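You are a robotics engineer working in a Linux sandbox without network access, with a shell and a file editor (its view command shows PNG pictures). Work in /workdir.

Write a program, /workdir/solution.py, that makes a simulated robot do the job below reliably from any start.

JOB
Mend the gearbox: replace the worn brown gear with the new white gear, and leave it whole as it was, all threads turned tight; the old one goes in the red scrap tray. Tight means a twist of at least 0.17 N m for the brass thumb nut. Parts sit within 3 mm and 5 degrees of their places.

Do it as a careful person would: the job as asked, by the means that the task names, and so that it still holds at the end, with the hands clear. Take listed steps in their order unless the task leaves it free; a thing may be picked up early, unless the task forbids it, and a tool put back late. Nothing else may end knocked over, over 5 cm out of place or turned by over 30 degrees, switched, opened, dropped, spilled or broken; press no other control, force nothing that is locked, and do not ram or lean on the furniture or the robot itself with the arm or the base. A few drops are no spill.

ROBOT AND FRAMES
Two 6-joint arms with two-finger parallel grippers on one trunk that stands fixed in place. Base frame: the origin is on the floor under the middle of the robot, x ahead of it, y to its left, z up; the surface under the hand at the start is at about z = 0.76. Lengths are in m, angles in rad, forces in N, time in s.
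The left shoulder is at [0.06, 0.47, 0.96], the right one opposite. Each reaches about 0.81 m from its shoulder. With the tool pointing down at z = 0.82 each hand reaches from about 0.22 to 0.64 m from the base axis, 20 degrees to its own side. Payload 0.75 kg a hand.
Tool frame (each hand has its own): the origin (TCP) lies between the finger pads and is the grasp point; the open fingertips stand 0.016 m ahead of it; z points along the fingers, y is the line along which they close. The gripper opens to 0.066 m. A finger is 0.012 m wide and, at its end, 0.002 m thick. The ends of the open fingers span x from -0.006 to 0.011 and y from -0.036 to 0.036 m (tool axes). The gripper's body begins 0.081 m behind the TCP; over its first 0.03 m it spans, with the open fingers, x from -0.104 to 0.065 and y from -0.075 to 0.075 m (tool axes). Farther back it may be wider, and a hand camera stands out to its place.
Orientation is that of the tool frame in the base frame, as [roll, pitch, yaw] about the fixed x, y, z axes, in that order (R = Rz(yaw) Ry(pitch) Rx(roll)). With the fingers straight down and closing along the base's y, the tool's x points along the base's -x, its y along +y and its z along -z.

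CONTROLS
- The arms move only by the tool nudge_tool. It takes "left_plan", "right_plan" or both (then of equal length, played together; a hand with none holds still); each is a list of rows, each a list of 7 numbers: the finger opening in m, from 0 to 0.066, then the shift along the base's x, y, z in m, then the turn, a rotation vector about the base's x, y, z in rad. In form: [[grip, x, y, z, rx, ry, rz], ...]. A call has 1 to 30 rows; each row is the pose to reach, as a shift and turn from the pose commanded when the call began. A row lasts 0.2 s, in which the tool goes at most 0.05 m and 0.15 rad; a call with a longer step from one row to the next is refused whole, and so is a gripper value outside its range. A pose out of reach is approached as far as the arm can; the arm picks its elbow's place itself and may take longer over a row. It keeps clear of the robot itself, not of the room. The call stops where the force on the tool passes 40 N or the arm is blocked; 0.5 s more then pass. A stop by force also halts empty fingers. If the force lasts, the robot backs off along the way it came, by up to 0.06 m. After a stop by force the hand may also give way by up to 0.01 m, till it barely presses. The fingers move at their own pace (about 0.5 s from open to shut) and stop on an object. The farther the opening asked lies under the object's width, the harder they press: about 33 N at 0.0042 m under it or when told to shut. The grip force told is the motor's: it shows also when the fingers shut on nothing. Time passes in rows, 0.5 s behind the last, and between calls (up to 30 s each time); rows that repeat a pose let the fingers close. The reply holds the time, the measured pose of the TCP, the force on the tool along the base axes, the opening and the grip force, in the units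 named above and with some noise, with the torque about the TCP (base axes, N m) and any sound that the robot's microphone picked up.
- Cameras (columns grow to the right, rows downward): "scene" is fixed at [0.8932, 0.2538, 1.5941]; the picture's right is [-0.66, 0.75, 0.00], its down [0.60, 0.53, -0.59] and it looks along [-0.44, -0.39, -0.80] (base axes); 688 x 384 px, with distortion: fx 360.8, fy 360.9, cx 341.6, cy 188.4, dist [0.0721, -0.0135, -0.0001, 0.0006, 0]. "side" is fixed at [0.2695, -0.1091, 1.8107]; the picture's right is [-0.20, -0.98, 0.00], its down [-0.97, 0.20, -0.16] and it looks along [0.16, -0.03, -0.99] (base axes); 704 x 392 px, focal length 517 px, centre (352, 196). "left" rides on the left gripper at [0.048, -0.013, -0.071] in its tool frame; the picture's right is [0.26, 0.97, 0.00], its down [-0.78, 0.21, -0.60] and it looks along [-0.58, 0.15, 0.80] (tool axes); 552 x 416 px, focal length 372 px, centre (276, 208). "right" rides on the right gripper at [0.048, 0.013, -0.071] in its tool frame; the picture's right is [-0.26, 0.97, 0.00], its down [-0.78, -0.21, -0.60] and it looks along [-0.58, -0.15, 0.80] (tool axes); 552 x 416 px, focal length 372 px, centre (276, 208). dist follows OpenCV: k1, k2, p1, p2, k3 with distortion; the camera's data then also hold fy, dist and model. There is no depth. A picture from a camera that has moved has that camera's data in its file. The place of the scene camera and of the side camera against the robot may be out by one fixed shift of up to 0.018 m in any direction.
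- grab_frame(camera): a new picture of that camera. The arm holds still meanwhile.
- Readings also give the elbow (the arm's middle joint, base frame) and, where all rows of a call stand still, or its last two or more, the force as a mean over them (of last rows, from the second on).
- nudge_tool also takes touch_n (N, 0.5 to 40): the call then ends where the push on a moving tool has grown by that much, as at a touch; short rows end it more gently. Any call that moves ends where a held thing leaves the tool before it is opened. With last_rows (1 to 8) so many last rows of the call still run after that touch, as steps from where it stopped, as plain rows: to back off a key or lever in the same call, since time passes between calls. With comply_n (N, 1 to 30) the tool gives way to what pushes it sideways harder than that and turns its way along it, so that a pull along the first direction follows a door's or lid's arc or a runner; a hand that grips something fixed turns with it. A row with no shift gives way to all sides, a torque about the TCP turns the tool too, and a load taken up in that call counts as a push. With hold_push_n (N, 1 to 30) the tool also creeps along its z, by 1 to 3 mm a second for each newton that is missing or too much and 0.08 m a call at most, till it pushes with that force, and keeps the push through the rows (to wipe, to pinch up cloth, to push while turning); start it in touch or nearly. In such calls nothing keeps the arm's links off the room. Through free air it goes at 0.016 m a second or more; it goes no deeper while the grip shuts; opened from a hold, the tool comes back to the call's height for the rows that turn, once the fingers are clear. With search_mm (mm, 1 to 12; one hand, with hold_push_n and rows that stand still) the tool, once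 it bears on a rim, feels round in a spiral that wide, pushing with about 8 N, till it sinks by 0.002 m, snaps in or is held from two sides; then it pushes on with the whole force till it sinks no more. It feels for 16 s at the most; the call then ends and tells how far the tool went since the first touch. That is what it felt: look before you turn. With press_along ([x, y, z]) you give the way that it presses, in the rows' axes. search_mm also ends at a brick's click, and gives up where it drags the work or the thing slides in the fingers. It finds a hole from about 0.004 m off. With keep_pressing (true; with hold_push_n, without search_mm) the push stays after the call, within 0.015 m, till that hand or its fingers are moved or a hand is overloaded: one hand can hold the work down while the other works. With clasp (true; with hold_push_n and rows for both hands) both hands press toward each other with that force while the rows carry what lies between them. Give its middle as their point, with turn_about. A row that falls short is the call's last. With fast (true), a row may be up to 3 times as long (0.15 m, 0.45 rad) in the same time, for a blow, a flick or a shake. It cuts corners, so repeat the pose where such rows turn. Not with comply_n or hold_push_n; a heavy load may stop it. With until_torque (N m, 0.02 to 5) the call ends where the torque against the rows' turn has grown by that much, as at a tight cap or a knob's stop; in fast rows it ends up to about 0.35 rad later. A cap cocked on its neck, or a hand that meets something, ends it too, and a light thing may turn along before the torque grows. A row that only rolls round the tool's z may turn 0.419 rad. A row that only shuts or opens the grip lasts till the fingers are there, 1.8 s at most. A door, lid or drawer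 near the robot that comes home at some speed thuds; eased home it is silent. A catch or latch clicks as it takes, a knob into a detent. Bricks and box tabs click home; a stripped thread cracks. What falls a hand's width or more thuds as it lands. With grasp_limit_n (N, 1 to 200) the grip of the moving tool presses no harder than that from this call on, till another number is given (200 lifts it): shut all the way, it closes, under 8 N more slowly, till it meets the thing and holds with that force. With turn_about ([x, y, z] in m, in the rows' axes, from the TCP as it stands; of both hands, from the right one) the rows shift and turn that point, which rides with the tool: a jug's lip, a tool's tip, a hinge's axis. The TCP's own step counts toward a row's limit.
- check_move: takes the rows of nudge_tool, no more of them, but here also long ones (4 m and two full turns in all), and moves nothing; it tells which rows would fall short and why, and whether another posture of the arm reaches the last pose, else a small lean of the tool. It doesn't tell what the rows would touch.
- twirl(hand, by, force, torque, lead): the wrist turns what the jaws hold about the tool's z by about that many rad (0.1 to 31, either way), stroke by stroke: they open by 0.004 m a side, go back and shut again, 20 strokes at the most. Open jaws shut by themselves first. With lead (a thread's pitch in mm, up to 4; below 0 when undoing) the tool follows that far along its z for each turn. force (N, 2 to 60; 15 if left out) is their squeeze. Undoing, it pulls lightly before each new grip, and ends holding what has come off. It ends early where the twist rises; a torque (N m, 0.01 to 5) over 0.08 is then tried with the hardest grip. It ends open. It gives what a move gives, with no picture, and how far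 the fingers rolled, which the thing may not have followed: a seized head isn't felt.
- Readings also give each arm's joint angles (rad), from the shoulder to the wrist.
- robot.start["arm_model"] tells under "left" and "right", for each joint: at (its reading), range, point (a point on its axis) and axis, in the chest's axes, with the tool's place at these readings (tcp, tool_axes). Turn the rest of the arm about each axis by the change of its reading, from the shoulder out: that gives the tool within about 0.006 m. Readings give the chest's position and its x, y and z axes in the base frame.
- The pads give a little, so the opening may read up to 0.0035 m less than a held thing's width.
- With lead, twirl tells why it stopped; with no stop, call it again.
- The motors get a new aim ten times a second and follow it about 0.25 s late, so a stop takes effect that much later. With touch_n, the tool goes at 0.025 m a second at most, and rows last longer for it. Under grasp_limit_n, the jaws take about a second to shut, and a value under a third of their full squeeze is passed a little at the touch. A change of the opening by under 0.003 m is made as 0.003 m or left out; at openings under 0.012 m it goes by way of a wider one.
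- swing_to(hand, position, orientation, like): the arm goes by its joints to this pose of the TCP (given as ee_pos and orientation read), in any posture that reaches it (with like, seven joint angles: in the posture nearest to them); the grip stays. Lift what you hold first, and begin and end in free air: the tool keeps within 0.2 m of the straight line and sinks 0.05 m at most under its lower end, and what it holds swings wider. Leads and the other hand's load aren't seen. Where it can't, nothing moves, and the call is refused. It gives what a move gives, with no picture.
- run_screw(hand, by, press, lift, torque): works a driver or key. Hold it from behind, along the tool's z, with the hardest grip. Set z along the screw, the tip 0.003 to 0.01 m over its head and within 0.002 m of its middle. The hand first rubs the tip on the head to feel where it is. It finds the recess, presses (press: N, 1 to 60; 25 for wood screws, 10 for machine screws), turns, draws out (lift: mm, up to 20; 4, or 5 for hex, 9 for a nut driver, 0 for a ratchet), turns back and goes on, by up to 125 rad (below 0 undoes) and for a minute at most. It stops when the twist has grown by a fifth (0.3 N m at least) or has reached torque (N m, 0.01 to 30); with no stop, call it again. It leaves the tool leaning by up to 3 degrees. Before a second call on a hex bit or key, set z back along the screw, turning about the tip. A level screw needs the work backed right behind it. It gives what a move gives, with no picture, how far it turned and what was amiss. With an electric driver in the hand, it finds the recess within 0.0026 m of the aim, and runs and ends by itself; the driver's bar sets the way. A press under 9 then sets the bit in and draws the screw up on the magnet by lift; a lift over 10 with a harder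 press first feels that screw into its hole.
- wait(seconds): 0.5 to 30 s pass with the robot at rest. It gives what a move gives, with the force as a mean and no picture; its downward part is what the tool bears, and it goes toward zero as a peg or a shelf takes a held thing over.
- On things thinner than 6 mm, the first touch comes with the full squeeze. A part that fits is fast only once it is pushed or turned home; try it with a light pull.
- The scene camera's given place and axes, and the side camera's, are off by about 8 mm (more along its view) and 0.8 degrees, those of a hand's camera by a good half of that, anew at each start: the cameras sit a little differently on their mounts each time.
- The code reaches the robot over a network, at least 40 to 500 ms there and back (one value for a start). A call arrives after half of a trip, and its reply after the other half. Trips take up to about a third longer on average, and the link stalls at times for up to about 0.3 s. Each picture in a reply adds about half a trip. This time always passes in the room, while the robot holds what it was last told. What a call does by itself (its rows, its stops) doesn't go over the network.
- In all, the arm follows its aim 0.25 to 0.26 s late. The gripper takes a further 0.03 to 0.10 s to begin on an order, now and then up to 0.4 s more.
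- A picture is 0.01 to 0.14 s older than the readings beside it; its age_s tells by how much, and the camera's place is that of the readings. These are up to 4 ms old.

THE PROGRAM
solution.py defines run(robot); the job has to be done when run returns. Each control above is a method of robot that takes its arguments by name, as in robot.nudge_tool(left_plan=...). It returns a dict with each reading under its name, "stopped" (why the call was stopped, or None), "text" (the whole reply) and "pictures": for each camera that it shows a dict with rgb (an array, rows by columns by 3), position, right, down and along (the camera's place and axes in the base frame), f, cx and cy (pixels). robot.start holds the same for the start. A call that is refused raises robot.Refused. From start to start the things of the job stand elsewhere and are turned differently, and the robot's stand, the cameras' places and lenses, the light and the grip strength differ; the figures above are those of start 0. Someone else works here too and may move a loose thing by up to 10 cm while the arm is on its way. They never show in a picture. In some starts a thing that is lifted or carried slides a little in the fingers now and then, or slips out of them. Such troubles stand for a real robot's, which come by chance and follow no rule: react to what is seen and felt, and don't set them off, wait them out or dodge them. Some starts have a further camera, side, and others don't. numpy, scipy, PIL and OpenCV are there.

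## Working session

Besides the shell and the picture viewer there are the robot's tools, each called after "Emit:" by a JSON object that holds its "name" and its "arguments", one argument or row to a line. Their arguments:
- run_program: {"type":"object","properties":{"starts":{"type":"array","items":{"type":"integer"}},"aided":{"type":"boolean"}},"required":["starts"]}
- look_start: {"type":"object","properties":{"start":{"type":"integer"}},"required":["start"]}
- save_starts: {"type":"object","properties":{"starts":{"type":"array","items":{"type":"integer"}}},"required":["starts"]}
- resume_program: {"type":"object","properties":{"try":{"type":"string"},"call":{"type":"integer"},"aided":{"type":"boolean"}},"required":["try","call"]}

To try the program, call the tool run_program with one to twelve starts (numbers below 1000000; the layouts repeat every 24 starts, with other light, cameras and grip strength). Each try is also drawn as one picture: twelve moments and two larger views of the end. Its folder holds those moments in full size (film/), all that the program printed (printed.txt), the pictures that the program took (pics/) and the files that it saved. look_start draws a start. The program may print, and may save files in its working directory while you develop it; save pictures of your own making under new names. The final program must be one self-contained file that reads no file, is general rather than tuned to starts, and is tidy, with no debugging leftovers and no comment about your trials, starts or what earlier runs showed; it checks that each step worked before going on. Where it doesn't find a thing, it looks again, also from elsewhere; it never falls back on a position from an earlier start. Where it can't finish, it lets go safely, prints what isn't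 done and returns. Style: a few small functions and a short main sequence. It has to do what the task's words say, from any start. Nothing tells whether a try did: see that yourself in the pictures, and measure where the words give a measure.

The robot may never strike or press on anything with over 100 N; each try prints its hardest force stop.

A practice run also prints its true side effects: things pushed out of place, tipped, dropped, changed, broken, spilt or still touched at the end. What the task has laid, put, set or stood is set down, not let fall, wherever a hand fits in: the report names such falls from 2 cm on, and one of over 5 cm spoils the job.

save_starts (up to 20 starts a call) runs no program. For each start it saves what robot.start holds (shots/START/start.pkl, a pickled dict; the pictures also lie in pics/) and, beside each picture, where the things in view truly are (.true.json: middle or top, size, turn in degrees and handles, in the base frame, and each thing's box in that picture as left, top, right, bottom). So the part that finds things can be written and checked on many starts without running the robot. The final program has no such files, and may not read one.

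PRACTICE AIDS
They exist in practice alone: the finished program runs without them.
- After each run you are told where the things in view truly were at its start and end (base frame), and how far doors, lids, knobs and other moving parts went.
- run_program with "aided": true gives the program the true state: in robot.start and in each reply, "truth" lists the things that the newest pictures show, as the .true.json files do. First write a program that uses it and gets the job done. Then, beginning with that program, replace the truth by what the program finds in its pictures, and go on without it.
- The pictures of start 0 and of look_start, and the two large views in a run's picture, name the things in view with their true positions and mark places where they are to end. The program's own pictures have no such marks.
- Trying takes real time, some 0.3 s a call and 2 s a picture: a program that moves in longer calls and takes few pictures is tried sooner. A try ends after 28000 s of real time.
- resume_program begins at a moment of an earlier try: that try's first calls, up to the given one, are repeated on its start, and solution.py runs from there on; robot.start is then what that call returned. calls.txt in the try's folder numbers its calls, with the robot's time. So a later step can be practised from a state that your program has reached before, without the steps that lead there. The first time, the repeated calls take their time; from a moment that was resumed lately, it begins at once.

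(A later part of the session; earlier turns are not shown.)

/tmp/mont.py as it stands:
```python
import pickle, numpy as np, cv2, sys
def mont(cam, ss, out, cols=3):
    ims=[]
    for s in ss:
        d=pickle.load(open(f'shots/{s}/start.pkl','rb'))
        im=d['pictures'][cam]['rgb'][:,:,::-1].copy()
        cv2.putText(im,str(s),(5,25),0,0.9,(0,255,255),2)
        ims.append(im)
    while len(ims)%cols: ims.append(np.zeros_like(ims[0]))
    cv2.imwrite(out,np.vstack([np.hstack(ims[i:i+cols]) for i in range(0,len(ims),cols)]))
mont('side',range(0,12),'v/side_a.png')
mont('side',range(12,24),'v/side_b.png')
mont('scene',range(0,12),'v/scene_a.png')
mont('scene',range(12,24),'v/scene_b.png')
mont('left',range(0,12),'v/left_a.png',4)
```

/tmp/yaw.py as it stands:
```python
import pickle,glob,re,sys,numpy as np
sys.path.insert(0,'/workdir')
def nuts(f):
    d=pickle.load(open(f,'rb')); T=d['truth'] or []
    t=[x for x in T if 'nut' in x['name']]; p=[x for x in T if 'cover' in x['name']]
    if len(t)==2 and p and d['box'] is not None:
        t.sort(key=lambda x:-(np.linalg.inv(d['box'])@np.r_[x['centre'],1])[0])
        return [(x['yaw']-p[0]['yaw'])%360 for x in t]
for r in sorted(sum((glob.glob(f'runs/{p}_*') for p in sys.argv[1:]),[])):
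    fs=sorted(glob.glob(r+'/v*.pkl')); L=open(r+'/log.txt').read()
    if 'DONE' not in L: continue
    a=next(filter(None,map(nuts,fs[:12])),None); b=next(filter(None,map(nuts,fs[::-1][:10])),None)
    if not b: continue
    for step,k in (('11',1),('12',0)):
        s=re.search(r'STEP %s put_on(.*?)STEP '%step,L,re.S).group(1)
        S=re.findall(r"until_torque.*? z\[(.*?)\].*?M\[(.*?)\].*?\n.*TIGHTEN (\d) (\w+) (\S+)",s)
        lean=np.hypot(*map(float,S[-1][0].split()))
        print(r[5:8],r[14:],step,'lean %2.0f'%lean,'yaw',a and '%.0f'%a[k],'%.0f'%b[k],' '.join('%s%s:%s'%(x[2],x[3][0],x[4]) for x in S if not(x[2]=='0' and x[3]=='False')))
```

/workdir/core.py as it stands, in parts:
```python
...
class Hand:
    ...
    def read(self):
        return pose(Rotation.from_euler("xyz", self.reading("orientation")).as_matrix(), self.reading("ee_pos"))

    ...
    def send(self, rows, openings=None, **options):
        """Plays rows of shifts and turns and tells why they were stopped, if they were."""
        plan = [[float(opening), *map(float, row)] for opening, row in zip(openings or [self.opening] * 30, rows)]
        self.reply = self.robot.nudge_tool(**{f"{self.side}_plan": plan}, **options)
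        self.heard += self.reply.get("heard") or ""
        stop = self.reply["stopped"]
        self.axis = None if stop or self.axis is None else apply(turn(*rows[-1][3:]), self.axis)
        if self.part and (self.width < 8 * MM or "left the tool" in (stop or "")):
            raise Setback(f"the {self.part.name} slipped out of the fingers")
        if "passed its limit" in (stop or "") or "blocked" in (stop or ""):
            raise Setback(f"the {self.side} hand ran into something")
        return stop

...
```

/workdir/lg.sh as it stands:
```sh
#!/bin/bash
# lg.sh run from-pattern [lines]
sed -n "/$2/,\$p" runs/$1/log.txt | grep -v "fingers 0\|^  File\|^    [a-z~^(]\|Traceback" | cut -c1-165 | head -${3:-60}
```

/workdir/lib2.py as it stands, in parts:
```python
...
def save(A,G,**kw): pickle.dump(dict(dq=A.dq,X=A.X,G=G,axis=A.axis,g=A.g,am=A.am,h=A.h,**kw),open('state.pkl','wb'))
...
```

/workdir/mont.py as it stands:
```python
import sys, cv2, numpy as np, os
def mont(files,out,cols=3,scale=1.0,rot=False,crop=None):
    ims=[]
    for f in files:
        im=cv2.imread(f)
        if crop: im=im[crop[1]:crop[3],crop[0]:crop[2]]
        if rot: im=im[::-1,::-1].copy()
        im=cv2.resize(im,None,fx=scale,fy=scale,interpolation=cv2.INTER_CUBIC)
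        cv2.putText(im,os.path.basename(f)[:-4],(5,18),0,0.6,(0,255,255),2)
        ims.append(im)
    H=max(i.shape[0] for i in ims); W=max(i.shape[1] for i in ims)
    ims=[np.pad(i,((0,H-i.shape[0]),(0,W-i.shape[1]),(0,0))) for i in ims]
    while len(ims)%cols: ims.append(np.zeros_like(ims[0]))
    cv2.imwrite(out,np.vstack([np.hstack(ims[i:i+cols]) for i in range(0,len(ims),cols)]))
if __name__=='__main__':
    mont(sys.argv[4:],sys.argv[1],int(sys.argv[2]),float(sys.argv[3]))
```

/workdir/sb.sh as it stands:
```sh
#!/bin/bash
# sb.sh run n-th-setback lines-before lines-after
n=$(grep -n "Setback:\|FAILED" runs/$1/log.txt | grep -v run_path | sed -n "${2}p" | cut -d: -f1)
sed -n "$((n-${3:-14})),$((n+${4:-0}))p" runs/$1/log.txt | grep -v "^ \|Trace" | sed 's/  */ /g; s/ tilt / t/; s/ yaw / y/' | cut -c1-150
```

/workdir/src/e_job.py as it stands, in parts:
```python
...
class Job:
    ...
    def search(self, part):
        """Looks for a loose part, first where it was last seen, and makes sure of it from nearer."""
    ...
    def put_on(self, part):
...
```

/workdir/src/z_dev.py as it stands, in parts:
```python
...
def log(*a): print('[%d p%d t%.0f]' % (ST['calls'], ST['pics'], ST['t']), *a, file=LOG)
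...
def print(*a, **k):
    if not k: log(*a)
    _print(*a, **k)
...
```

```bash
cd /workdir && python /tmp/yaw.py 034 | tail -30 | cut -c1-200; ./sb.sh 034_start200 1 14 12 | cut -c1-170
```

```text
[320 p93 t613] fit GEAR 0.79 at [ 493.3 -147.4 872.9] t0.2 y20.8
[320 p93 t613] hold [ 1.2 0.17 30.02] t[-0.18 -0.31]
[320 p93 t613] track box 0.81 at [ 491.9 -139.2 840.8] y-84.5 
[321 p93 t616] line miss [-0.1 -0.4 0.1] r G [ 7.3 -0.1 53.2] z[-0.4 0.2] F[8.9 6.4 1.8] w14.4
[322 p93 t620] line miss [-0.3 -0.1 1.7] r G [ 7. -0.3 -6.9] z[0.1 0.2] F[6.4 4.3 8.7] w14.4
[323 p93 t622] grip r G [ 6.8 -0.1 -6.7] z[-0. 0.2] F[ 4.2 2.7 -0.2] w36.5 ff 0.1
[324 p93 t625] line miss [ -2.1 -2. -11.3] r G [ 8.6 -2.4 22.1] z[ 0.5 -0.5] F[-0.7 -0.2 -5.7] w36.5
[325 p94 t625] track box 0.84 at [ 492.1 -138.7 840.7] y-84.7 
[325 p94 t625] match GEAR 0.76 at [ 492.3 -147.6 804.5] t0.1 y-81.6
[325 p94 t625] ON PIN new gear [ 0.91 -0.58 -36.16] 0.76 t0.1
[325 p94 t625] STEP 9 put_on collar real 1051 cpu 50
[327 p95 t630] track COLLAR 0.88 at [ 332.6 -417.9 756.5] t0.1 y-164.9
[328 p95 t633] settle miss [ 1. -3. -2.8] r W [ 333.6 -420.9 794.3] z[-0.2 -0.1] F[0.1 0.8 2.6] w36.5
[329 p96 t633] track COLLAR 0.02 at [ 335.8 -411.1 759.5] t0.0 y-164.9
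[329 p96 t633] Setback: the collar is not where it was
[330 p96 t635] grip r W [ 334. -421.3 794.1] z[-0. -0.1] F[2. 0.5 2.7] w46.4 ff 0.2
[331 p96 t638] line miss [ 2.4 1.7 -1.1] r W [ 336.4 -419.5 833. ] z[0.1 0.3] F[-1.5 0.7 -6.4] w46.4
[333 p97 t642] track box 0.88 at [ 491.6 -138.8 840.7] t0.1 y-84.5
[335 p98 t645] track box 0.79 at [ 492.2 -138.9 840.7] y-84.6 
[335 p98 t645] match COLLAR 0.45 at [ 492.2 -144. 839. ] t0.0 y-84.6
[335 p98 t645] ON PIN collar [-2.94 -0.46 -1.76] 0.45 t0.0
[337 p99 t649] spot collar 0.28 at [ 482. -449.8 769.5] t22.7
[339 p100 t653] spot collar 0.22 at [ 486.8 -447.7 774.9] t24.1
[341 p101 t657] spot collar 0.39 at [ 555.3 -305.5 765.3] t91.0
[343 p102 t660] spot collar 0.31 at [ 325. -308.1 772.3] t88.7
[345 p103 t664] spot collar 0.60 at [ 257.3 -476.6 757.3] t3.0
[347 p104 t668] spot collar 0.75 at [ 256.2 -477. 756. ] t1.0
```

```bash
cd /workdir && ./lg.sh 034_start210 "STEP 1 " 62 | cut -c1-170; python mont.py v/a.png 2 0.8 runs/034_start210/o018.jpg runs/034_start210/o019.jpg runs/034_start210/o020.jpg runs/034_start210/o021.jpg
```

```text
[34 p17 t62] STEP 1 stage new gear real 123 cpu 16
[37 p18 t70]       spot new gear 0.65 at [395.3 123.9 771.3] tilt 3.8
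[39 p19 t79]       spot new gear 0.64 at [402.5 129.7 778. ] tilt 176.8
[39 p19 t79]    FOUND new gear [402.47 129.69 777.95] tilt 177 G [-217.29 -106.55  -63.29]
[39 p19 t79]   spot new gear [368. -56. 760.]
[39 p19 t79]   spot new gear [326. -23. 760.]
[39 p19 t79]    PLAN 6.87 right tilt 177 39.41893918447056 [ 62.26  58.24  56.97 -16.8   29.03  23.32]
[42 p20 t106]       track GEAR 0.63 at [408.8 129.7 772.4] tilt 179.7 yaw 171.5
[43 p20 t110]     settle miss [1.8 0.7 0.5] r W [396.1 112.6 793.5] z[24.7 30.1] F[ 0.9 -0.9  4. ] w52.1
[44 p21 t110]       track GEAR 0.59 at [409.3 130.1 772.4] tilt 179.8 yaw 171.6
[45 p21 t113]     line miss [2.4 2.4 5.5] r W [406.6 126.3 782.2] z[24.5 30.3] F[ -6.2 -10.1   4.3] w52.1
[46 p21 t115]     line miss [2.5 2.  5.2] r W [406.7 125.8 782. ] z[24.7 30.7] F[ 5.9 14.5 -1.7] w51.9
[47 p21 t116]     line miss [1.8 1.7 5.5] r W [406.  125.6 782.2] z[25.  30.4] F[1.8 0.9 2.1] w52.1
[48 p21 t118]     line miss [1.5 1.6 5.4] r W [405.7 125.5 782.1] z[24.5 30.3] F[-1.6 -6.6  4.3] w51.9
[48 p21 t118] Setback: the fingers don't get around the new gear
[49 p21 t119]     grip r W [406.9 124.3 782.2] z[24.5 30.3] F[-0.1 -4.4  5. ] w61.7 ff 0.0
[50 p21 t123]     line miss [1.7 2.6 3.9] r W [391.4 105.8 815.4] z[24.6 30. ] F[ 7.6 15.4 -5.5] w61.9
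[53 p22 t131]       spot new gear 0.70 at [394.2 124.3 770.1] tilt 5.1
[55 p23 t140]       spot new gear 0.64 at [402.1 130.1 768.5] tilt 3.2
[55 p23 t140]    FOUND new gear [402.09 130.06 768.5 ] tilt 3 G [-217.68 -106.91  -72.74]
[55 p23 t140]   spot new gear [368. -56. 760.]
[55 p23 t140]   spot new gear [326. -23. 760.]
[55 p23 t140]    PLAN 0.32 left tilt 3 8.353703069857398 [43.66 33.39 94.13  3.34 44.56  3.15]
[57 p24 t152]       track GEAR 0.84 at [403.9 130.4 769.7] tilt 3.2 yaw 5.6
[58 p24 t155]     settle miss [0.1 0.8 0.2] l W [402.3 136.1 820.4] z[ 4.2 -7.4] F[ 0.1 -1.   3.9] w35.9
[59 p25 t155]       track GEAR 0.80 at [405.7 131.3 769.3] tilt 3.0 yaw 5.8
[60 p25 t158]     settle miss [ 0.5  2.7 -0.8] l W [404.3 138.9 819. ] z[ 4.5 -7.1] F[-1.9  4.2  2.6] w35.9
[61 p26 t158]       track GEAR 0.77 at [406.2 131.5 769.3] tilt 3.1 yaw 5.9
[62 p26 t161]     settle miss [-0.1 -2.  -0.4] l W [404.3 134.4 819.4] z[ 4.2 -7.2] F[ 1.8 -1.9  2.3] w35.9
[63 p27 t161]       track GEAR 0.77 at [406.2 131.5 769.3] tilt 3.0 yaw 5.8
[64 p27 t164]     line miss [-1.  -0.1 -1. ] l W [405.  133.5 797. ] z[ 4. -7.] F[-3.6  3.5  3.2] w35.9
[65 p27 t165]     grip l W [407.  132.8 797.3] z[ 4.6 -7.2] F[ 1.4 -1.4  4.8] w14.7 ff 32.6
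[66 p28 t165]       fit GEAR 0.77 at [407.5 130.5 769. ] tilt 2.9 yaw 6.0
[66 p28 t165]     hold [ 2.19 -0.09 28.36] tilt [-8.68  0.12]
[67 p28 t168]     line miss [ 2.8 -4.5  4.8] l W [409.8 128.3 822.1] z[ 4.9 -7.8] F[ 0.8  0.3 -6.4] w14.7
[69 p29 t171]       fit GEAR 0.48 at [334.9 -28.9 813. ] tilt 2.4 yaw -15.3
[69 p29 t171]     hold [ 1.51  0.3  29.73] tilt [-8.56  0.12]
[70 p29 t176]     line miss [-0.6  1.5 -3.3] l W [323.6 -19.2 794.3] z[ 4.6 -7.1] F[-2.4  6.2  2.9] w14.7
[71 p29 t177]     send {'hold_push_n': 1, 'press_along': [0, 0, -1]} l W [323.7 -19.4 790.3] z[ 4.6 -7. ] F[0.4 3.2 2.5] w14.7 M[ 0.06  0.06 -0.08] q6 -0.05
[72 p29 t178]     grip l W [322.8 -19.8 789.9] z[ 4.3 -7.1] F[-1.3  3.   3.1] w45.6 ff 0.1
[73 p29 t182]     line miss [ 0.9 -1.6  2.4] l W [320.7 -16.4 831.9] z[ 4.6 -7.4] F[  8.7 -12.4  -3.5] w45.6
[74 p30 t182]       track GEAR 0.80 at [319.2 -22.4 759.9] tilt 3.1 yaw -8.7
[74 p30 t182]   offsets [-0.    0.3  -0.11  2.07 -2.58 -0.86] mount [ 53.24  11.67 -77.58] box [518.84 -82.51 841.24] -87.38158845865411 tray [ 0.38 -0.19  0.76]
[74 p30 t182] STEP 2 take_off knob real 398 cpu 59
[77 p31 t191]       track box 0.91 at [518.7 -82.9 841. ] tilt 0.1 yaw -87.3
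[79 p32 t194]       track box 0.71 at [519.7 -82.  841.1] yaw -87.5 
[80 p32 t198]     settle miss [ 0.2 -3.4 -3.6] r G [20.8  0.1 64.4] z[-15.5  -0.7] F[-14.9  -9.   -1.8] w35.9
[81 p33 t198]       track box 0.76 at [520.1 -81.8 841.2] yaw -87.5 
[82 p33 t201]     settle miss [-0.1  0.7  2.5] r G [17.  -0.  70.5] z[-16.6   0.5] F[3.4 2.6 3.5] w35.9
[83 p34 t201]       track box 0.75 at [519.5 -82.3 841. ] yaw -87.5 
[84 p34 t204]     line miss [ 1.4 -0.9 -0.5] r G [12.2  1.4 46.4] z[-15.6  -0.1] F[-12.9  -9.    0.7] w35.9
[85 p34 t205]     grip r G [12.2  0.3 46.4] z[-15.5  -0.4] F[-12.7  -9.2   0.2] w20.2 ff 32.8
[86 p35 t205]       fit KNOB 0.70 at [520.  -89.8 858.6] tilt 0.4 yaw -87.5
[86 p35 t205]     hold [ 3.26 -0.12 29.01] tilt [-15.46  -0.01]
[87 p35 t208]       SOUND ['heard: pop'] [('heard', 'pop')]
[87 p35 t208]     line miss [1.8 1.9 4.6] r G [10.9  1.8 71.5] z[-15.9   0.4] F[-0.7 -0.6 -5.9] w20.2
[87 p35 t208]   spot knob [ 428. -365.  760.]
[89 p36 t213]       fit KNOB 0.78 at [ 433.1 -358.8  809.7] tilt 2.7 yaw -165.0
[89 p36 t213]     hold [ 3.14 -0.15 29.23] tilt [-15.41  -0.01]
[90 p36 t218]     line miss [-3.2  0.1  2.5] r W [ 420.1 -366.   786.5] z[15.3  3.9] F[-1.5  1.2  3.3] w20.2
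[91 p36 t219]     send {'hold_push_n': 1, 'press_along': [0, 0, -1]} r W [ 419.3 -366.3  785.2] z[15.   3.8] F[-3.4  0.1  8.3] w20.2 M[-0.02  0.17 -0.04] q6 0.04
[92 p36 t221]     grip r W [ 419.3 -366.3  785.1] z[15.1  3.9] F[ 2.9  0.5 -0.3] w46.2 ff 0.1
```

View /workdir/v/a.png

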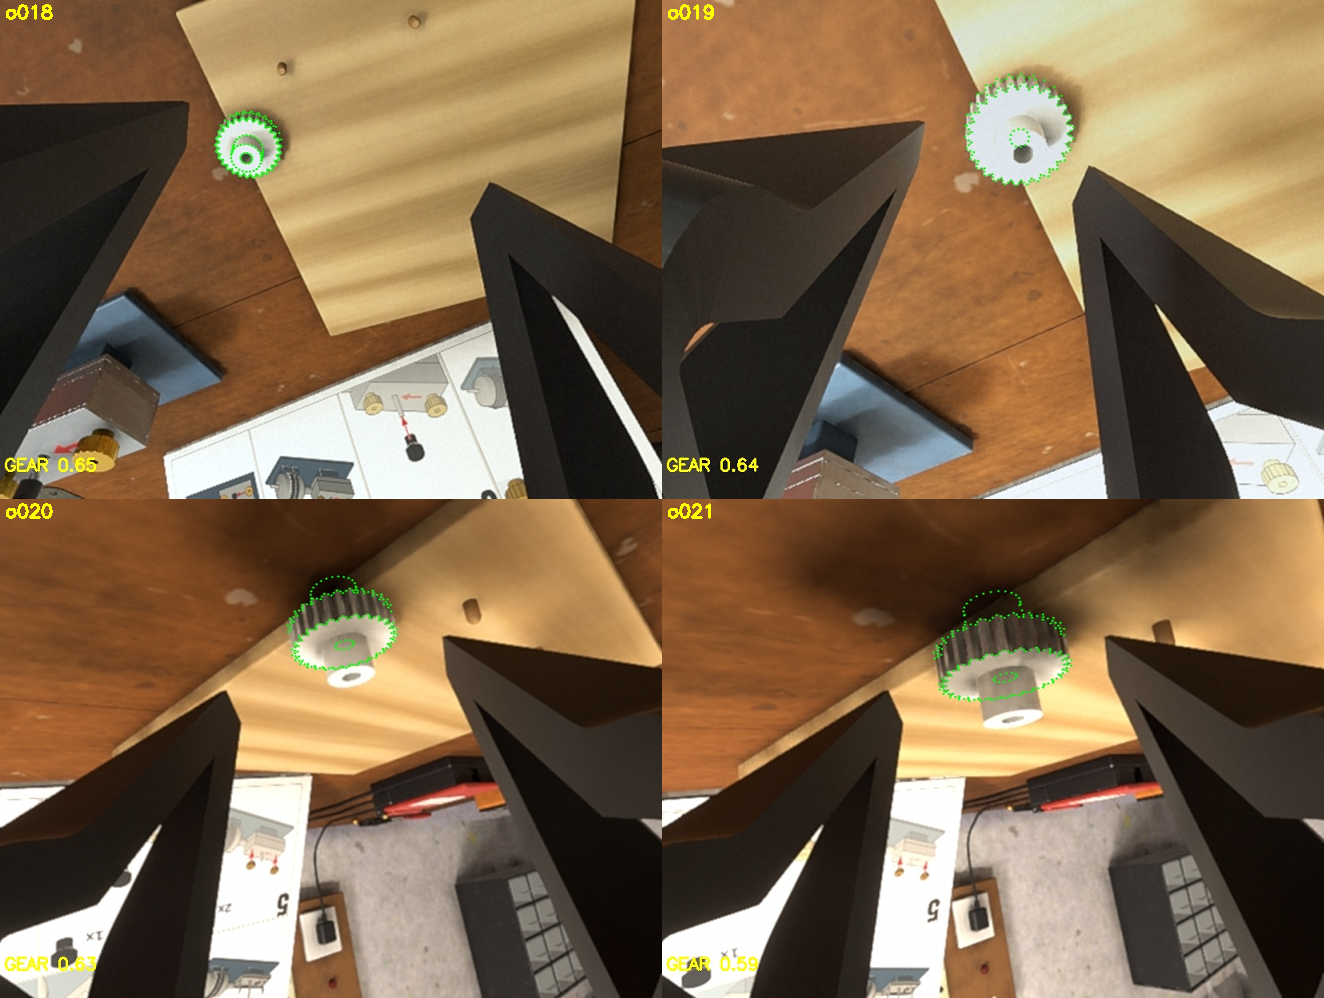

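```bash
cd /workdir && cat /tmp/yaw.py | head -30; for d in runs/034*; do echo -n "${d##*_} "; grep -h "TIGHTEN\|STEP 1[123]" $d/log.txt | sed -e 's/.*TIGHTEN//' -e 's/.*STEP.*/ |/' -e 's/True/T/;s/False/f/' | tr -d '\n'; echo; done
```

```text
import pickle,glob,re,sys,numpy as np
sys.path.insert(0,'/workdir')
def nuts(f):
    d=pickle.load(open(f,'rb')); T=d['truth'] or []
    t=[x for x in T if 'nut' in x['name']]; p=[x for x in T if 'cover' in x['name']]
    if len(t)==2 and p and d['box'] is not None:
        t.sort(key=lambda x:-(np.linalg.inv(d['box'])@np.r_[x['centre'],1])[0])
        return [(x['yaw']-p[0]['yaw'])%360 for x in t]
for r in sorted(sum((glob.glob(f'runs/{p}_*') for p in sys.argv[1:]),[])):
    fs=sorted(glob.glob(r+'/v*.pkl')); L=open(r+'/log.txt').read()
    if 'DONE' not in L: continue
    a=next(filter(None,map(nuts,fs[:12])),None); b=next(filter(None,map(nuts,fs[::-1][:10])),None)
    if not b: continue
    for step,k in (('11',1),('12',0)):
        s=re.search(r'STEP %s put_on(.*?)STEP '%step,L,re.S).group(1)
        S=re.findall(r"until_torque.*? z\[(.*?)\].*?M\[(.*?)\].*?\n.*TIGHTEN (\d) (\w+) (\S+)",s)
        lean=np.hypot(*map(float,S[-1][0].split()))
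        print(r[5:8],r[14:],step,'lean %2.0f'%lean,'yaw',a and '%.0f'%a[k],'%.0f'%b[k],' '.join('%s%s:%s'%(x[2],x[3][0],x[4]) for x in S if not(x[2]=='0' and x[3]=='False')))
start200  | 0 f 2.59 0 f 2.59 0 f 2.59 0 f 2.59 0 f 2.59 0 f 2.59 0 T 1.54 1 T 0.33 2 T 0.26 | 0 f 2.60 0 f 2.59 0 f 2.58 0 f 2.59 0 T 1.22 1 T 0.05 2 f 0.33 |
start201  | 0 f 2.59 0 f 2.59 0 f 2.58 0 f 2.58 0 T 1.19 1 T 0.04 2 f 0.33 | 0 f 2.60 0 f 2.58 0 f 2.59 0 f 2.58 0 T 1.80 1 T 0.05 2 f 0.33 |
start202  | 0 f 2.60 0 f 2.58 0 T 0.84 1 T 0.14 2 T 0.11 | 0 f 2.60 0 f 2.58 0 f 2.58 0 f 2.59 0 T 0.90 1 T 0.10 2 f 0.33 |
start203  | 0 f 2.60 0 f 2.58 0 T 1.24 1 T 0.07 2 f 0.34 | 0 f 2.59 0 f 2.58 0 T 1.05 1 T 0.28 2 T 0.32 |
start204  | 0 f 2.60 0 f 2.59 0 T 0.67 1 T 0.06 2 f 0.34 | 0 f 2.59 0 f 2.59 0 f 2.59 0 f 2.59 0 T 0.81 1 T 0.09 2 T 0.07 |
start205  | 0 f 2.60 0 f 2.58 0 T 1.12 1 f 0.98 1 T 0.04 2 f 0.33 | 0 f 2.60 0 f 2.59 0 f 2.59 0 f 2.59 0 T 1.12 1 T 0.06 2 T 0.29 |
start206  | 0 f 2.60 0 f 2.59 0 f 2.59 0 f 2.59 0 T 1.15 1 T 0.21 2 T 0.24 | 0 f 2.60 0 f 2.59 0 T 0.64 1 T 0.26 2 f 0.34 |
start207  | 0 f 2.60 0 f 2.59 0 f 2.58 0 f 2.59 0 T 1.02 1 T 0.28 2 T 0.26 | 0 f 2.60 0 f 2.59 0 f 2.59 0 f 2.59 0 T 0.66 1 T 0.03 2 T 0.31 |
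start208  | 0 f 2.58 0 f 2.58 0 T 1.01 1 T 0.31 2 f 0.34 | 0 f 2.60 0 f 2.59 0 f 2.58 0 f 2.58 0 T 1.01 1 T 0.30 2 T 0.27 |
start209  | 0 f 2.60 0 f 2.58 0 f 2.58 0 f 2.58 0 T 1.04 1 T 0.31 2 f 0.33 | 0 f 2.60 0 f 2.59 0 f 2.58 0 f 2.59 0 f 2.59 0 f 2.60 0 T 1.19 1 T 0.05 2 T 0.07 |
start210 
start211  | 0 f 2.60 0 f 2.59 0 f 2.59 0 f 2.59 0 T 0.99 1 T 0.29 2 T 0.26 | 0 f 2.60 0 f 2.59 0 T 0.48 1 T 0.26 2 T 0.21 |
```

```bash
cd /workdir && ./lg.sh 034_start207 "STEP 11" 400 | grep -B3 -A1 TIGHTEN | grep -v "track box\|match NUT" | cut -c1-210 | head -50
```

```text
[430 p127 t806]    ON PIN thumb nut [0.47 0.24 1.81] 0.73 tilt 0.1
[431 p127 t808]    NUT 1.81 [ 0.25  0.33 -2.33] [-0.33 -0.08  1.11]
[432 p127 t820]     send {'grasp_limit_n': 200, 'until_torque': 0.1955} r G [-43.4  -1.7  31.8] z[-9.2  8.8] F[-1.9 -2.5  1.1] w24.1 M[-0.14  0.11  0.12] q6 1.30
[432 p127 t820]    TIGHTEN 0 False 2.60
[433 p127 t821]     grip r G [-45.   -1.8  31.8] z[-9.6  8.8] F[0.2 0.5 0. ] w46.2 ff 0.1
--
[440 p128 t831]     line miss [0.  0.2 0.6] r G [-44.3  -1.8  28.1] z[-9.2  8.6] F[9.5 8.1 1.2] w46.2
[441 p128 t832]    NUT 1.78 [-0.72  0.32 -0.32] [ 0.15  0.42 -0.2 ]
[442 p128 t840]     send {'grasp_limit_n': 200, 'until_torque': 0.1955} r G [-44.   -1.5  27.9] z[-8.9  8.9] F[ 6.1  4.2 -0.4] w24.8 M[-0.45  0.2   0.09] q6 1.29
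[442 p128 t840]    TIGHTEN 0 False 2.59
[443 p128 t842]     grip r G [-44.1  -1.8  27.8] z[-9.1  8.9] F[3.5 3.2 1.2] w45.8 ff 0.1
--
[448 p129 t848]     line miss [0.3 0.6 2.8] r G [-44.7  -1.5  29.3] z[-9.3  8.9] F[-2.  -1.9  2.1] w45.8
[449 p129 t850]    NUT 0.89 [ 0.66 -0.58 -2.52] [ 0.05  0.08 -0.59]
[450 p129 t861]     send {'grasp_limit_n': 200, 'until_torque': 0.1955} r G [-42.7   0.4  31.2] z[-9.2  8.7] F[-6.5 -4.5  0.9] w24.1 M[-0.12 -0.08  0.13] q6 1.28
[450 p129 t861]    TIGHTEN 0 False 2.58
[451 p129 t862]     grip r G [-43.5  -0.5  31.2] z[-9.5  8.6] F[-6.7 -5.1 -0.8] w46.2 ff 0.0
--
[456 p130 t869]     line miss [ 1.3 -0.4  2.4] r G [-43.9  -0.4  29. ] z[-9.5  8.7] F[2.8 1.4 3.3] w46.2
[457 p130 t870]    NUT 1.05 [-1.3  -0.03 -2.27] [-0.35  0.26  0.04]
[458 p130 t880]     send {'grasp_limit_n': 200, 'until_torque': 0.1955} r G [-43.7  -0.8  30.7] z[-9.1  8.8] F[0.9 0.  1. ] w23.9 M[-0.25 -0.08  0.15] q6 1.29
[458 p130 t880]    TIGHTEN 0 False 2.59
[459 p130 t881]     grip r G [-45.5  -0.4  30.8] z[-9.7  9. ] F[ 1.6  2.  -0.6] w46.0 ff 0.1
--
[465 p131 t889]    NUT -0.10 [ 0.92 -0.34 -2.27] [-0.18  0.16 -0.48]
[466 p131 t894]       STOP stopped in row 12 (right hand): the torque grew by the amount asked; the commanded pose is now the measured one
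[466 p131 t894]     send {'grasp_limit_n': 200, 'until_torque': 0.1955} r G [-44.4  -1.2  28.9] z[-9.5  9. ] F[-6.  -3.7  0.6] w23.5 M[ 0.2   0.04 -0.21] q6 -0.28
[466 p131 t894]    TIGHTEN 0 True 1.02
[467 p131 t896]     grip r G [-43.9  -1.4  29. ] z[-9.4  9.1] F[-5.9 -5.1 -1.9] w45.6 ff 0.0
--
[479 p135 t914]    NUT -0.21 [ 0.43 -0.06 -0.94] [ 0.08 -0.09  0.35]
[480 p135 t917]       STOP stopped in row 8 (right hand): the torque grew by the amount asked; the commanded pose is now the measured one
[480 p135 t917]     send {'grasp_limit_n': 200, 'until_torque': 0.1955} r G [-45.3  -1.5  27.1] z[-9.3  8.8] F[-5.5 -4.1 -0.5] w24.6 M[ 0.05  0.18 -0.21] q6 -0.82
[480 p135 t917]    TIGHTEN 1 True 0.28
[481 p135 t918]     grip r G [-45.6  -1.7  27.1] z[-9.4  8.6] F[-5.7 -3.6 -0.7] w46.4 ff 0.0
--
[493 p139 t936]    NUT -0.23 [-1.6  -0.8  -1.44] [-0.34  0.22  0.55]
[494 p139 t941]       STOP stopped in row 9 (right hand): the torque grew by the amount asked; the commanded pose is now the measured one
[494 p139 t941]     send {'grasp_limit_n': 200, 'until_torque': 0.28900000000000003} r G [-44.8  -0.5  27. ] z[-9.3  8.8] F[-5.1 -3.6  1. ] w23.5 M[-0.01  0.12 -0.16
[494 p139 t941]    TIGHTEN 2 True 0.26
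[495 p139 t942]     grip r G [-45.   -0.7  27. ] z[-9.4  8.7] F[-5.5 -3.5 -0.5] w45.6 ff 0.0
--
[566 p155 t1064]    ON PIN thumb nut [0.9  0.18 2.09] 0.80 tilt 0.0
[567 p155 t1066]    NUT 2.09 [-1.65  1.42 -1.2 ] [-0.18  0.38  0.68]
[568 p155 t1075]     send {'grasp_limit_n': 200, 'until_torque': 0.1955} r G [45.9  0.1 26.9] z[-0.1  0.3] F[-11.3  -7.1  -0.2] w23.7 M[-0.03 -0.03  0.12] q6 1.30
[568 p155 t1075]    TIGHTEN 0 False 2.60
[569 p155 t1077]     grip r G [46.4 -0.4 27.2] z[-0.   0.1] F[-6.7 -4.1 -0.4] w35.7 ff 0.0
--
[572 p156 t1080]    ON PIN thumb nut [0.8  0.12 1.9 ] 0.63 tilt 0.0
[573 p156 t1082]    NUT 1.90 [ 0.28  0.79 -1.97] [ 0.07  0.18 -0.11]
```

```bash
cd /workdir && cat > /tmp/total.py <<'E'
import glob,re,sys
for r in sorted(sum((glob.glob(f'runs/{p}_*') for p in sys.argv[1:]),[])):
    L=open(r+'/log.txt').read(); out=[]
    for step in '11','12':
        m=re.search(r'STEP %s put_on(.*?)STEP '%step,L,re.S)
        if not m: continue
        s=m.group(1); n=len(re.findall(r"send \{'grasp_limit_n': 15",s)); T=re.findall(r'TIGHTEN (\d) (\w+) (\S+)',s)
        first=n*5.37+sum(float(x[2]) for x in T if x[0]=='0'); rest=sum(float(x[2]) for x in T if x[0]!='0')
        z=re.findall(r'ON PIN thumb nut \[(.*?)\]',s)
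        out.append('n%d %.1f +%.2f z%s..%s'%(n,first,rest,z[0].split()[-1],z[-1].split()[-1]))
    print(r[5:],' | '.join(out))
E
python /tmp/total.py 034 031
```

```text
031_start44 
031_start45 n6 38.6 +0.34 z7.23..0.13 | n5 38.0 +0.20 z6.62..0.37
031_start46 
031_start47 n5 38.4 +0.47 z6.43..0.05 | n5 38.1 +0.31 z6.46..0.33
031_start48 n5 38.0 +0.64 z6.6..0.21 | n6 39.7 +0.47 z6.49..0.35
031_start49 n5 39.0 +0.18 z6.45..0.64 | n7 38.9 +0.52 z7.93..1.19
031_start50 n5 38.4 +0.48 z6.89..-0.06 | n5 38.2 +0.39 z5.86..-0.1
031_start51 n5 38.3 +0.28 z5.92..0.41 | n5 38.0 +0.42 z5.55..-0.2
031_start52 
031_start53 n6 38.6 +0.49 z6.98..-0.58 | n5 37.9 +0.34 z5.65..-0.39
031_start54 n7 43.6 +0.77 z6.26..0.67 | n5 38.2 +0.33 z5.71..0.54
031_start55 
034_start200 n4 38.6 +0.59 z7.05..0.24 | n5 38.4 +0.38 z6.17..-0.13
034_start201 n5 38.4 +0.37 z6.57..0.33 | n5 39.0 +0.38 z6.38..0.65
034_start202 n6 38.2 +0.25 z7.31..1.63 | n5 38.1 +0.43 z4.22..0.6
034_start203 n6 38.6 +0.41 z7.62..0.65 | n6 38.4 +0.60 z6.86..0.11
034_start204 n6 38.1 +0.40 z7.15..0.66 | n5 38.0 +0.16 z7.08..0.83
034_start205 n7 43.9 +1.35 z6.71..0.03 | n5 38.3 +0.35 z6.6..0.63
034_start206 n5 38.4 +0.45 z7.02..0.81 | n6 38.0 +0.60 z6.49..0.13
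034_start207 n5 38.2 +0.54 z6...-0.34 | n5 37.9 +0.34 z5.54..0.18
034_start208 n6 38.4 +0.65 z6.72..0.4 | n5 38.2 +0.57 z6.97..0.18
034_start209 n5 38.2 +0.64 z6.1..0.19 | n4 38.2 +0.12 z6.13..-0.31
034_start210 
034_start211 n5 38.2 +0.55 z6.88..0.62 | n6 37.9 +0.47 z7.46..0.24
```

```bash
cd /workdir && cat > /tmp/plate.py <<'E'
import glob,re,sys,numpy as np
for r in sorted(sum((glob.glob(f'runs/{p}_*') for p in sys.argv[1:]),[])):
    L=open(r+'/log.txt').read().split('\n'); step=0; last=None; out=[]; since=[]
    for l in L:
        m=re.search(r'STEP (\d+)',l)
        if m: step=int(m[1])
        m=re.search(r'track box ([\d.]+) at \[(.*?)\] yaw (\S+) $',l)
        if m and step>1:
            p=np.r_[np.array(m[2].split(),float)[:2],float(m[3])]
            if last is not None and abs(p[2]-last[2])>.55: out.append('s%d %+.1f(%s)'%(step,p[2]-last[2],','.join(since)))
            last=p; since=[]
        elif 'TIGHTEN' in l: since.append('T'+l.split()[-3]+l.split()[-2][0])
        elif "grasp_limit_n': 15" in l: since.append('run')
        elif "grasp_limit_n': 200} " in l: since.append('break')
    print(r[5:],' '.join(out))
E
python /tmp/plate.py 034
```

```text
034_start200 s11 +0.7(run) s11 -0.6(run) s11 +0.8(T0F)
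034_start201 s4 +2.0(run) s11 -0.7() s11 +0.6() s11 -0.6(run) s11 -0.6(T0F)
034_start202 s3 +0.8(run) s4 +0.7(run) s11 +0.6() s11 +0.7(run) s11 -0.6() s11 +0.8()
034_start203 s4 +0.8(run) s11 +0.6(T0T) s12 +0.6(run) s12 +0.7(T0F)
034_start204 s11 -1.0() s11 +1.3()
034_start205 s4 +0.8(run) s11 -1.3(T1F)
034_start206 s11 +0.6(T0T)
034_start207 s3 +0.6(run)
034_start208 s4 +0.9(run)
034_start209 
034_start210 s4 +0.7(run)
034_start211 
```

View /workdir/runs/034_start201/film.png

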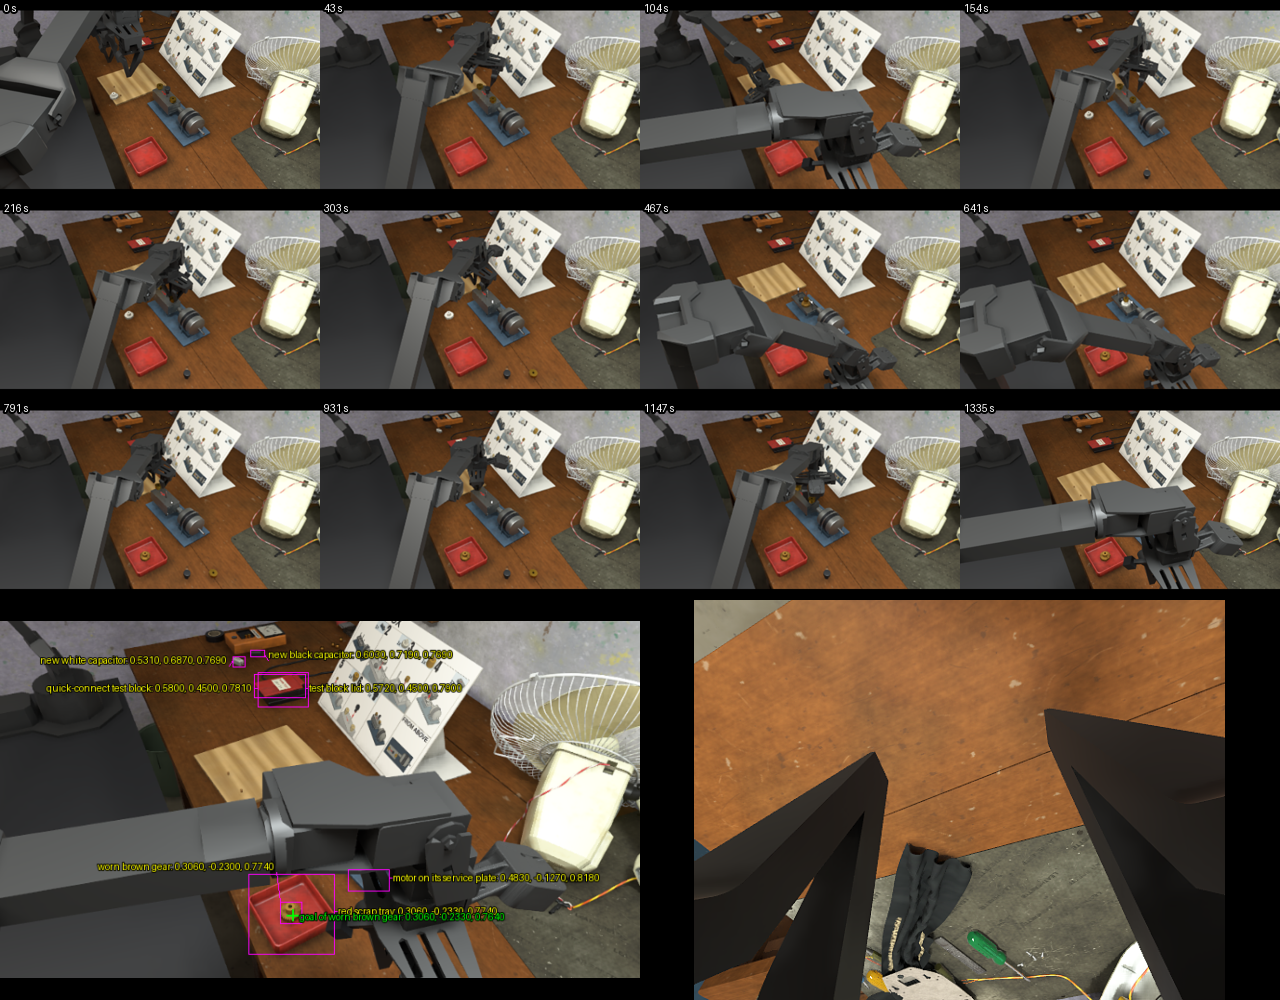

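```bash
cd /workdir && ls runs/034_start208 | grep -v "^[ov][0-9]" | head -30; ls runs/034_start208/film; python - <<'E'
from PIL import Image
ims=[Image.open(f'/workdir/runs/034_start{s}/film.png').crop((0,620,640,980)) for s in (202,207,208,211)]
o=Image.new('RGB',(1280,720))
for k,i in enumerate(ims): o.paste(i,(640*(k%2),360*(k//2)))
o.save('/workdir/v/a.png')
E
```

```text
calls.txt
chart.png
film
film.png
log.txt
moves.pkl
pics
printed.txt
solution.py
state00.pkl
state01.pkl
state02.pkl
state03.pkl
state04.pkl
state05.pkl
state06.pkl
state07.pkl
state08.pkl
state09.pkl
state10.pkl
state11.pkl
state12.pkl
state13.pkl
state14.pkl
00_0s.png
01_43s.png
02_107s.png
03_156s.png
04_216s.png
05_339s.png
06_472s.png
07_727s.png
08_855s.png
09_1001s.png
10_1240s.png
11_1398s.png
```

View /workdir/v/a.png

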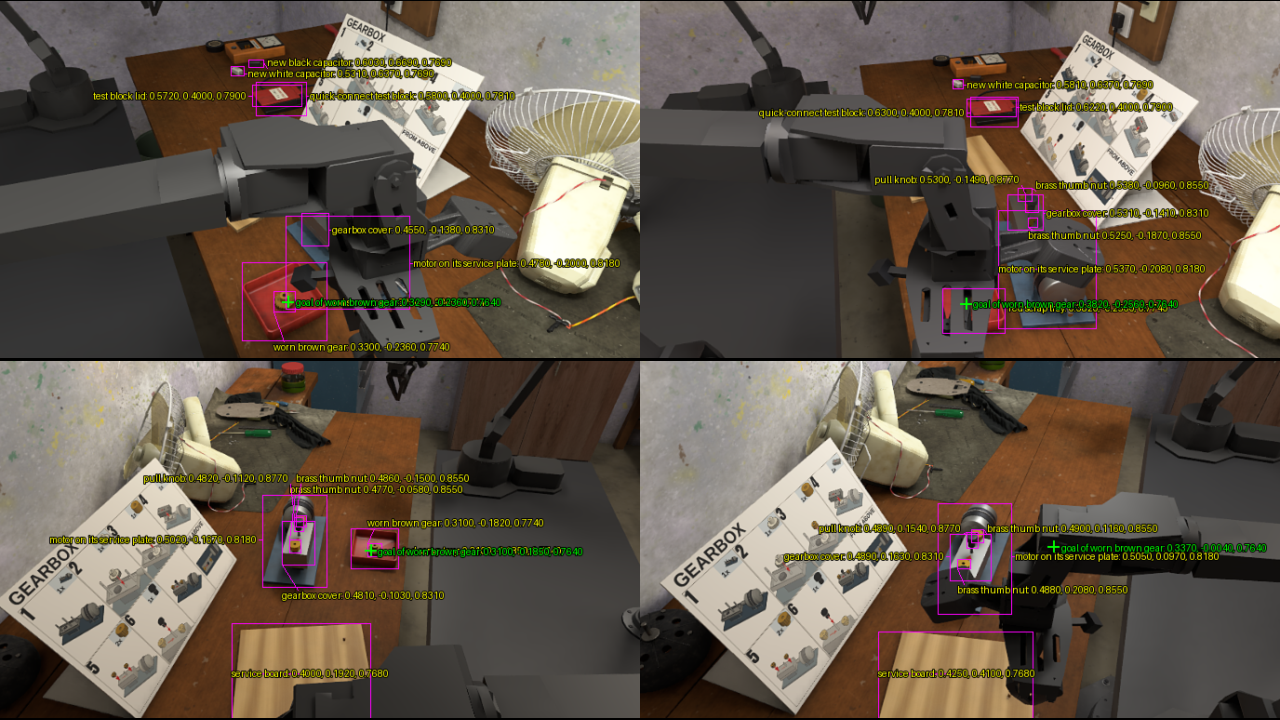

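```bash
cd /workdir && for d in runs/031* runs/028* runs/027*; do echo "${d#runs/}: $(grep -h 'DROP \|Setback\|FAILED\|DONE' $d/printed.txt | sed -e 's/Setback: the /~/' -e 's/ out of the fingers//' -e 's/ step / s/' -e 's/real.*//' | uniq -c | sed 's/^ *1 //;s/^ *//' | tr '\n' ';' | cut -c1-330)"; done
```

```text
031_start44: DROP cover s5 lift 31;~cover slipped;DROP thumb nut s11 lift 90;~thumb nut slipped;~thumb nut sits badly in the fingers;2 ~fingers don't get around the thumb nut;~thumb nut sits badly in the fingers;~fingers don't get around the thumb nut;FAILED in s11 Unfinished("the fingers don't get around the thumb nut");
031_start45: DROP cover s5 lift 36;~cover slipped;DROP collar s6 lift 37;~collar slipped;DROP new gear s8 lift 55;~new gear slipped;DONE ;
031_start46: DROP knob s2 lift 18;~knob slipped;~left hand ran into something;4 ~knob can't be found;FAILED in s2 Unfinished("the knob can't be found");
031_start47: DROP new gear s1 lift 82;~new gear slipped;DROP cover s5 lift 46;~cover slipped;DROP worn gear s7 lift 29;~worn gear slipped;~knob is not where it was;DONE ;
031_start48: DROP new gear s1 lift 4;DROP thumb nut s3 lift 43;~thumb nut slipped;DROP cover s5 lift 37;~cover slipped;DONE ;
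031_start49: DROP cover s5 lift 18;~cover slipped;DROP collar s6 lift 21;~collar slipped;DROP worn gear s7 lift 39;~worn gear slipped;DONE ;
031_start50: DROP cover s5 lift 33;~cover slipped;DROP collar s6 lift 37;~collar slipped;~new gear is not where it was;DONE ;
031_start51: DROP cover s5 lift 40;~cover slipped;DROP collar s6 lift 55;~collar slipped;~fingers don't get around the thumb nut;DONE ;
031_start52: FAILED in s0 Unfinished("the gearbox can't be found");
031_start53: ~thumb nut is not on its stud;DROP thumb nut s4 lift 52;~thumb nut slipped;DROP cover s5 lift 28;~cover slipped;DROP collar s9 lift 12;~collar slipped;~cover is not in its place;DONE ;
031_start54: DROP new gear s1 lift 1;Setback: it found no way there; nothing moved;DROP cover s5 lift 31;~cover slipped;DROP collar s9 lift 53;~collar slipped;~knob sits badly in the fingers;DONE ;
031_start55: DROP cover s5 lift 17;6 Setback: something is in the cover's way;FAILED in s5 Unfinished("something is in the cover's way");Setback: something is in the cover's way;
028_start24: DONE ;
028_start27: ~knob is not where it was;DONE ;
028_start28: DONE ;
028_start34: DONE ;
028_start36: DONE ;
028_start37: ~cover slipped;5 ~cover can't be found;FAILED in s5 Unfinished("the cover can't be found");
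028_start38: DONE ;
028_start39: DONE ;
028_start40: DONE ;
028_start41: 2 ~new gear can't be found;DONE ;
028_start42: ~knob is not where it was;DONE ;
028_start43: DONE ;
027_start24: DROP thumb nut s3 at [ 444. -394.  885.] G [ 255. -123.   42.];~thumb nut slipped;~cover slipped;FAILED in s5 Unfinished("the gearbox can't be found");
027_start25: DROP thumb nut s4 at [360. 524. 851.] G [-440.   -6.    8.];~thumb nut slipped;DROP collar s9 at [492. 151. 949.] G [-48.  40. 106.];~collar slipped;DROP cover s10 at [427. 635. 873.] G [-533.   85.   30.];~cover slipped;~thumb nut is not where it was;DONE ;
027_start26: DROP cover s10 at [ 491. -195.  940.] G [48.  9. 98.];~cover slipped;FAILED in s10 Unfinished("the gearbox can't be found");
027_start27: DROP knob s2 at [ 458. -366.  878.] G [309. -42.  36.];~knob slipped;~thumb nut slipped;DROP cover s10 at [475. -68. 933.] G [14.  8. 92.];~cover slipped;5 ~left hand ran into something;FAILED in s10 Unfinished('the left hand ran into something');2 ~left hand ran into something;
027_start28: DROP knob s2 at [340. 155. 947.] G [ -10. -119.  105.];~knob slipped;DROP thumb nut s3 at [312. 212. 855.] G [ -69. -144.   13.];~thumb nut slipped;~cover slipped;DROP cover s10 at [412. 386. 942.] G [-238.  -33.  100.];~cover slipped;DONE ;
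027_start29: DROP thumb nut s3 at [ 350. -346.  887.] G [292. -86.  44.];~thumb nut slipped;DROP worn gear s7 at [ 341. -200.  948.] G [ 149. -121.  105.];~worn gear slipped;DROP cover s10 at [ 459. -397.  942.] G [324.  30.  99.];~cover slipped;~cover is not where it was;~cover can't be found;~cover is not where it was;~right hand ran into 
027_start30: DROP thumb nut s4 at [ 478. -387.  888.] G [354. -54.  44.];~thumb nut slipped;DROP new gear s8 at [359. -34. 947.] G [ -12. -107.  104.];~new gear slipped;~cover doesn't go home;DROP thumb nut s11 at [ 468. -268.  943.] G [238. -37. 100.];~thumb nut slipped;DONE ;
027_start31: DROP thumb nut s3 at [305. 325. 849.] G [-152. -200.    5.];~thumb nut slipped;DROP cover s5 at [454. 506. 953.] G [-337.  -57.  109.];~cover slipped;DROP thumb nut s11 at [569. 352. 935.] G [-185.   63.   91.];~thumb nut slipped;DONE ;
027_start32: DROP thumb nut s3 at [ 340. -120.  888.] G [ -34. -148.   48.];~thumb nut slipped;DROP cover s5 at [ 465. -447.  954.] G [304. -57. 115.];~cover slipped;DROP worn gear s7 at [ 451. -183.  942.] G [ 40. -44. 103.];~worn gear slipped;3 ~fingers don't get around the worn gear;~new gear is not where it was;~thumb nut is not where it
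027_start33: DROP knob s2 at [326. -97. 925.] G [  18. -146.   81.];~knob slipped;DROP thumb nut s3 at [ 439. -376.  853.] G [306. -59.   9.];~thumb nut slipped;~fingers missed the thumb nut;DROP thumb nut s4 at [ 543. -379.  890.] G [320.  42.  46.];~thumb nut slipped;DONE ;
027_start34: DROP thumb nut s3 at [ 398. -443.  819.] G [289. -91. -22.];~thumb nut slipped;~cover slipped;3 ~right hand ran into something;FAILED in s5 Unfinished("the gearbox can't be found");
027_start35: DROP knob s2 at [ 520. -339.  944.] G [258.  34. 102.];~knob slipped;DROP cover s5 at [ 434. -307.  952.] G [220. -51. 110.];~cover slipped;DROP thumb nut s12 at [ 360. -330.  868.] G [ 237. -125.   26.];~thumb nut slipped;~knob is not where it was;5 ~fingers missed the knob;FAILED in s13 Unfinished('the fingers missed the knob'
```

```bash
cd /workdir && python - <<'E'
import glob,re
for f in sorted(glob.glob('runs/0[23]*/log.txt')):
    L=open(f).read().split('\n'); step=''
    for i,l in enumerate(L):
        if 'STEP' in l: step=re.search(r'STEP (\d+)',l)[1]
        if 'slipped out' in l and 'Setback' in l and not any('DROP' in x for x in L[max(0,i-6):i]):
            g=[x for x in L[max(0,i-14):i] if ' grip ' in x or ' line ' in x]
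            n=[x for x in L[i:i+3] if ' grip ' in x]
            z=lambda x:re.search(r'(t\d+).* ([GW] \[.*?\])',x).groups()
            print(f[5:-8],step,l.split('the ')[1][:9],[z(x) for x in g[-2:]],'->',[z(x) for x in n[:1]],[x.split('STOP')[1][:20] for x in L[i-3:i] if 'STOP' in x], 'DONE' in L[-2]+L[-1])
E
```

```text
025_start19 11 thumb nut [('t904', 'W [337.5 226.4 781.1]'), ('t907', 'W [338.2 225.5 801.3]')] -> [('t911', 'W [378.6 214.4 942.6]')] [' stopped in row 6 (l'] True
026_start106 3 thumb nut [('t328', 'G [44.3  3.1 43.8]'), ('t330', 'G [47.3 -0.8 48.4]')] -> [('t334', 'W [ 430.4 -259.6  943.7]')] [' stopped in row 5 (r'] False
027_start24 5 cover sli [('t472', 'G [8.5 1.5 0.8]'), ('t473', 'G [7.4 0.7 0.8]')] -> [('t478', 'G [ 4.8  8.1 54.8]')] [' stopped in row 13 ('] False
027_start27 4 thumb nut [('t651', 'G [-42.   -2.7  39. ]'), ('t654', 'G [-42.4  -6.1  37.2]')] -> [('t658', 'G [-40.7  -5.3 102. ]')] [' stopped in row 3 (r'] False
027_start28 10 cover sli [('t730', 'W [353.3 616.  786.6]'), ('t731', 'W [353.3 616.  786.5]')] -> [('t737', 'W [357.7 617.6 808.3]')] [' stopped in row 9 (l'] True
027_start29 10 cover sli [('t1170', 'G [  8.3  -0.2 -26.2]'), ('t1174', 'G [30.5  8.8 14.4]')] -> [] [' stopped in row 19 ('] False
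027_start34 5 cover sli [('t470', 'G [8.3 0.8 0.7]'), ('t471', 'G [8.3 0.8 0.3]')] -> [('t476', 'G [ 4.4  7.6 57. ]')] [' stopped in row 14 ('] False
028_start37 5 cover sli [('t469', 'G [9.5 2.3 1.9]'), ('t471', 'G [8.7 0.8 1.6]')] -> [('t480', 'G [ 3.8  4.4 82. ]')] [' stopped in row 21 ('] False
034_start210 8 new gear  [('t678', 'W [323.4 -31.3 784.7]'), ('t681', 'W [323.  -30.7 801.5]')] -> [('t685', 'W [408.8 -51.8 948.6]')] [' stopped in row 7 (r'] False
```

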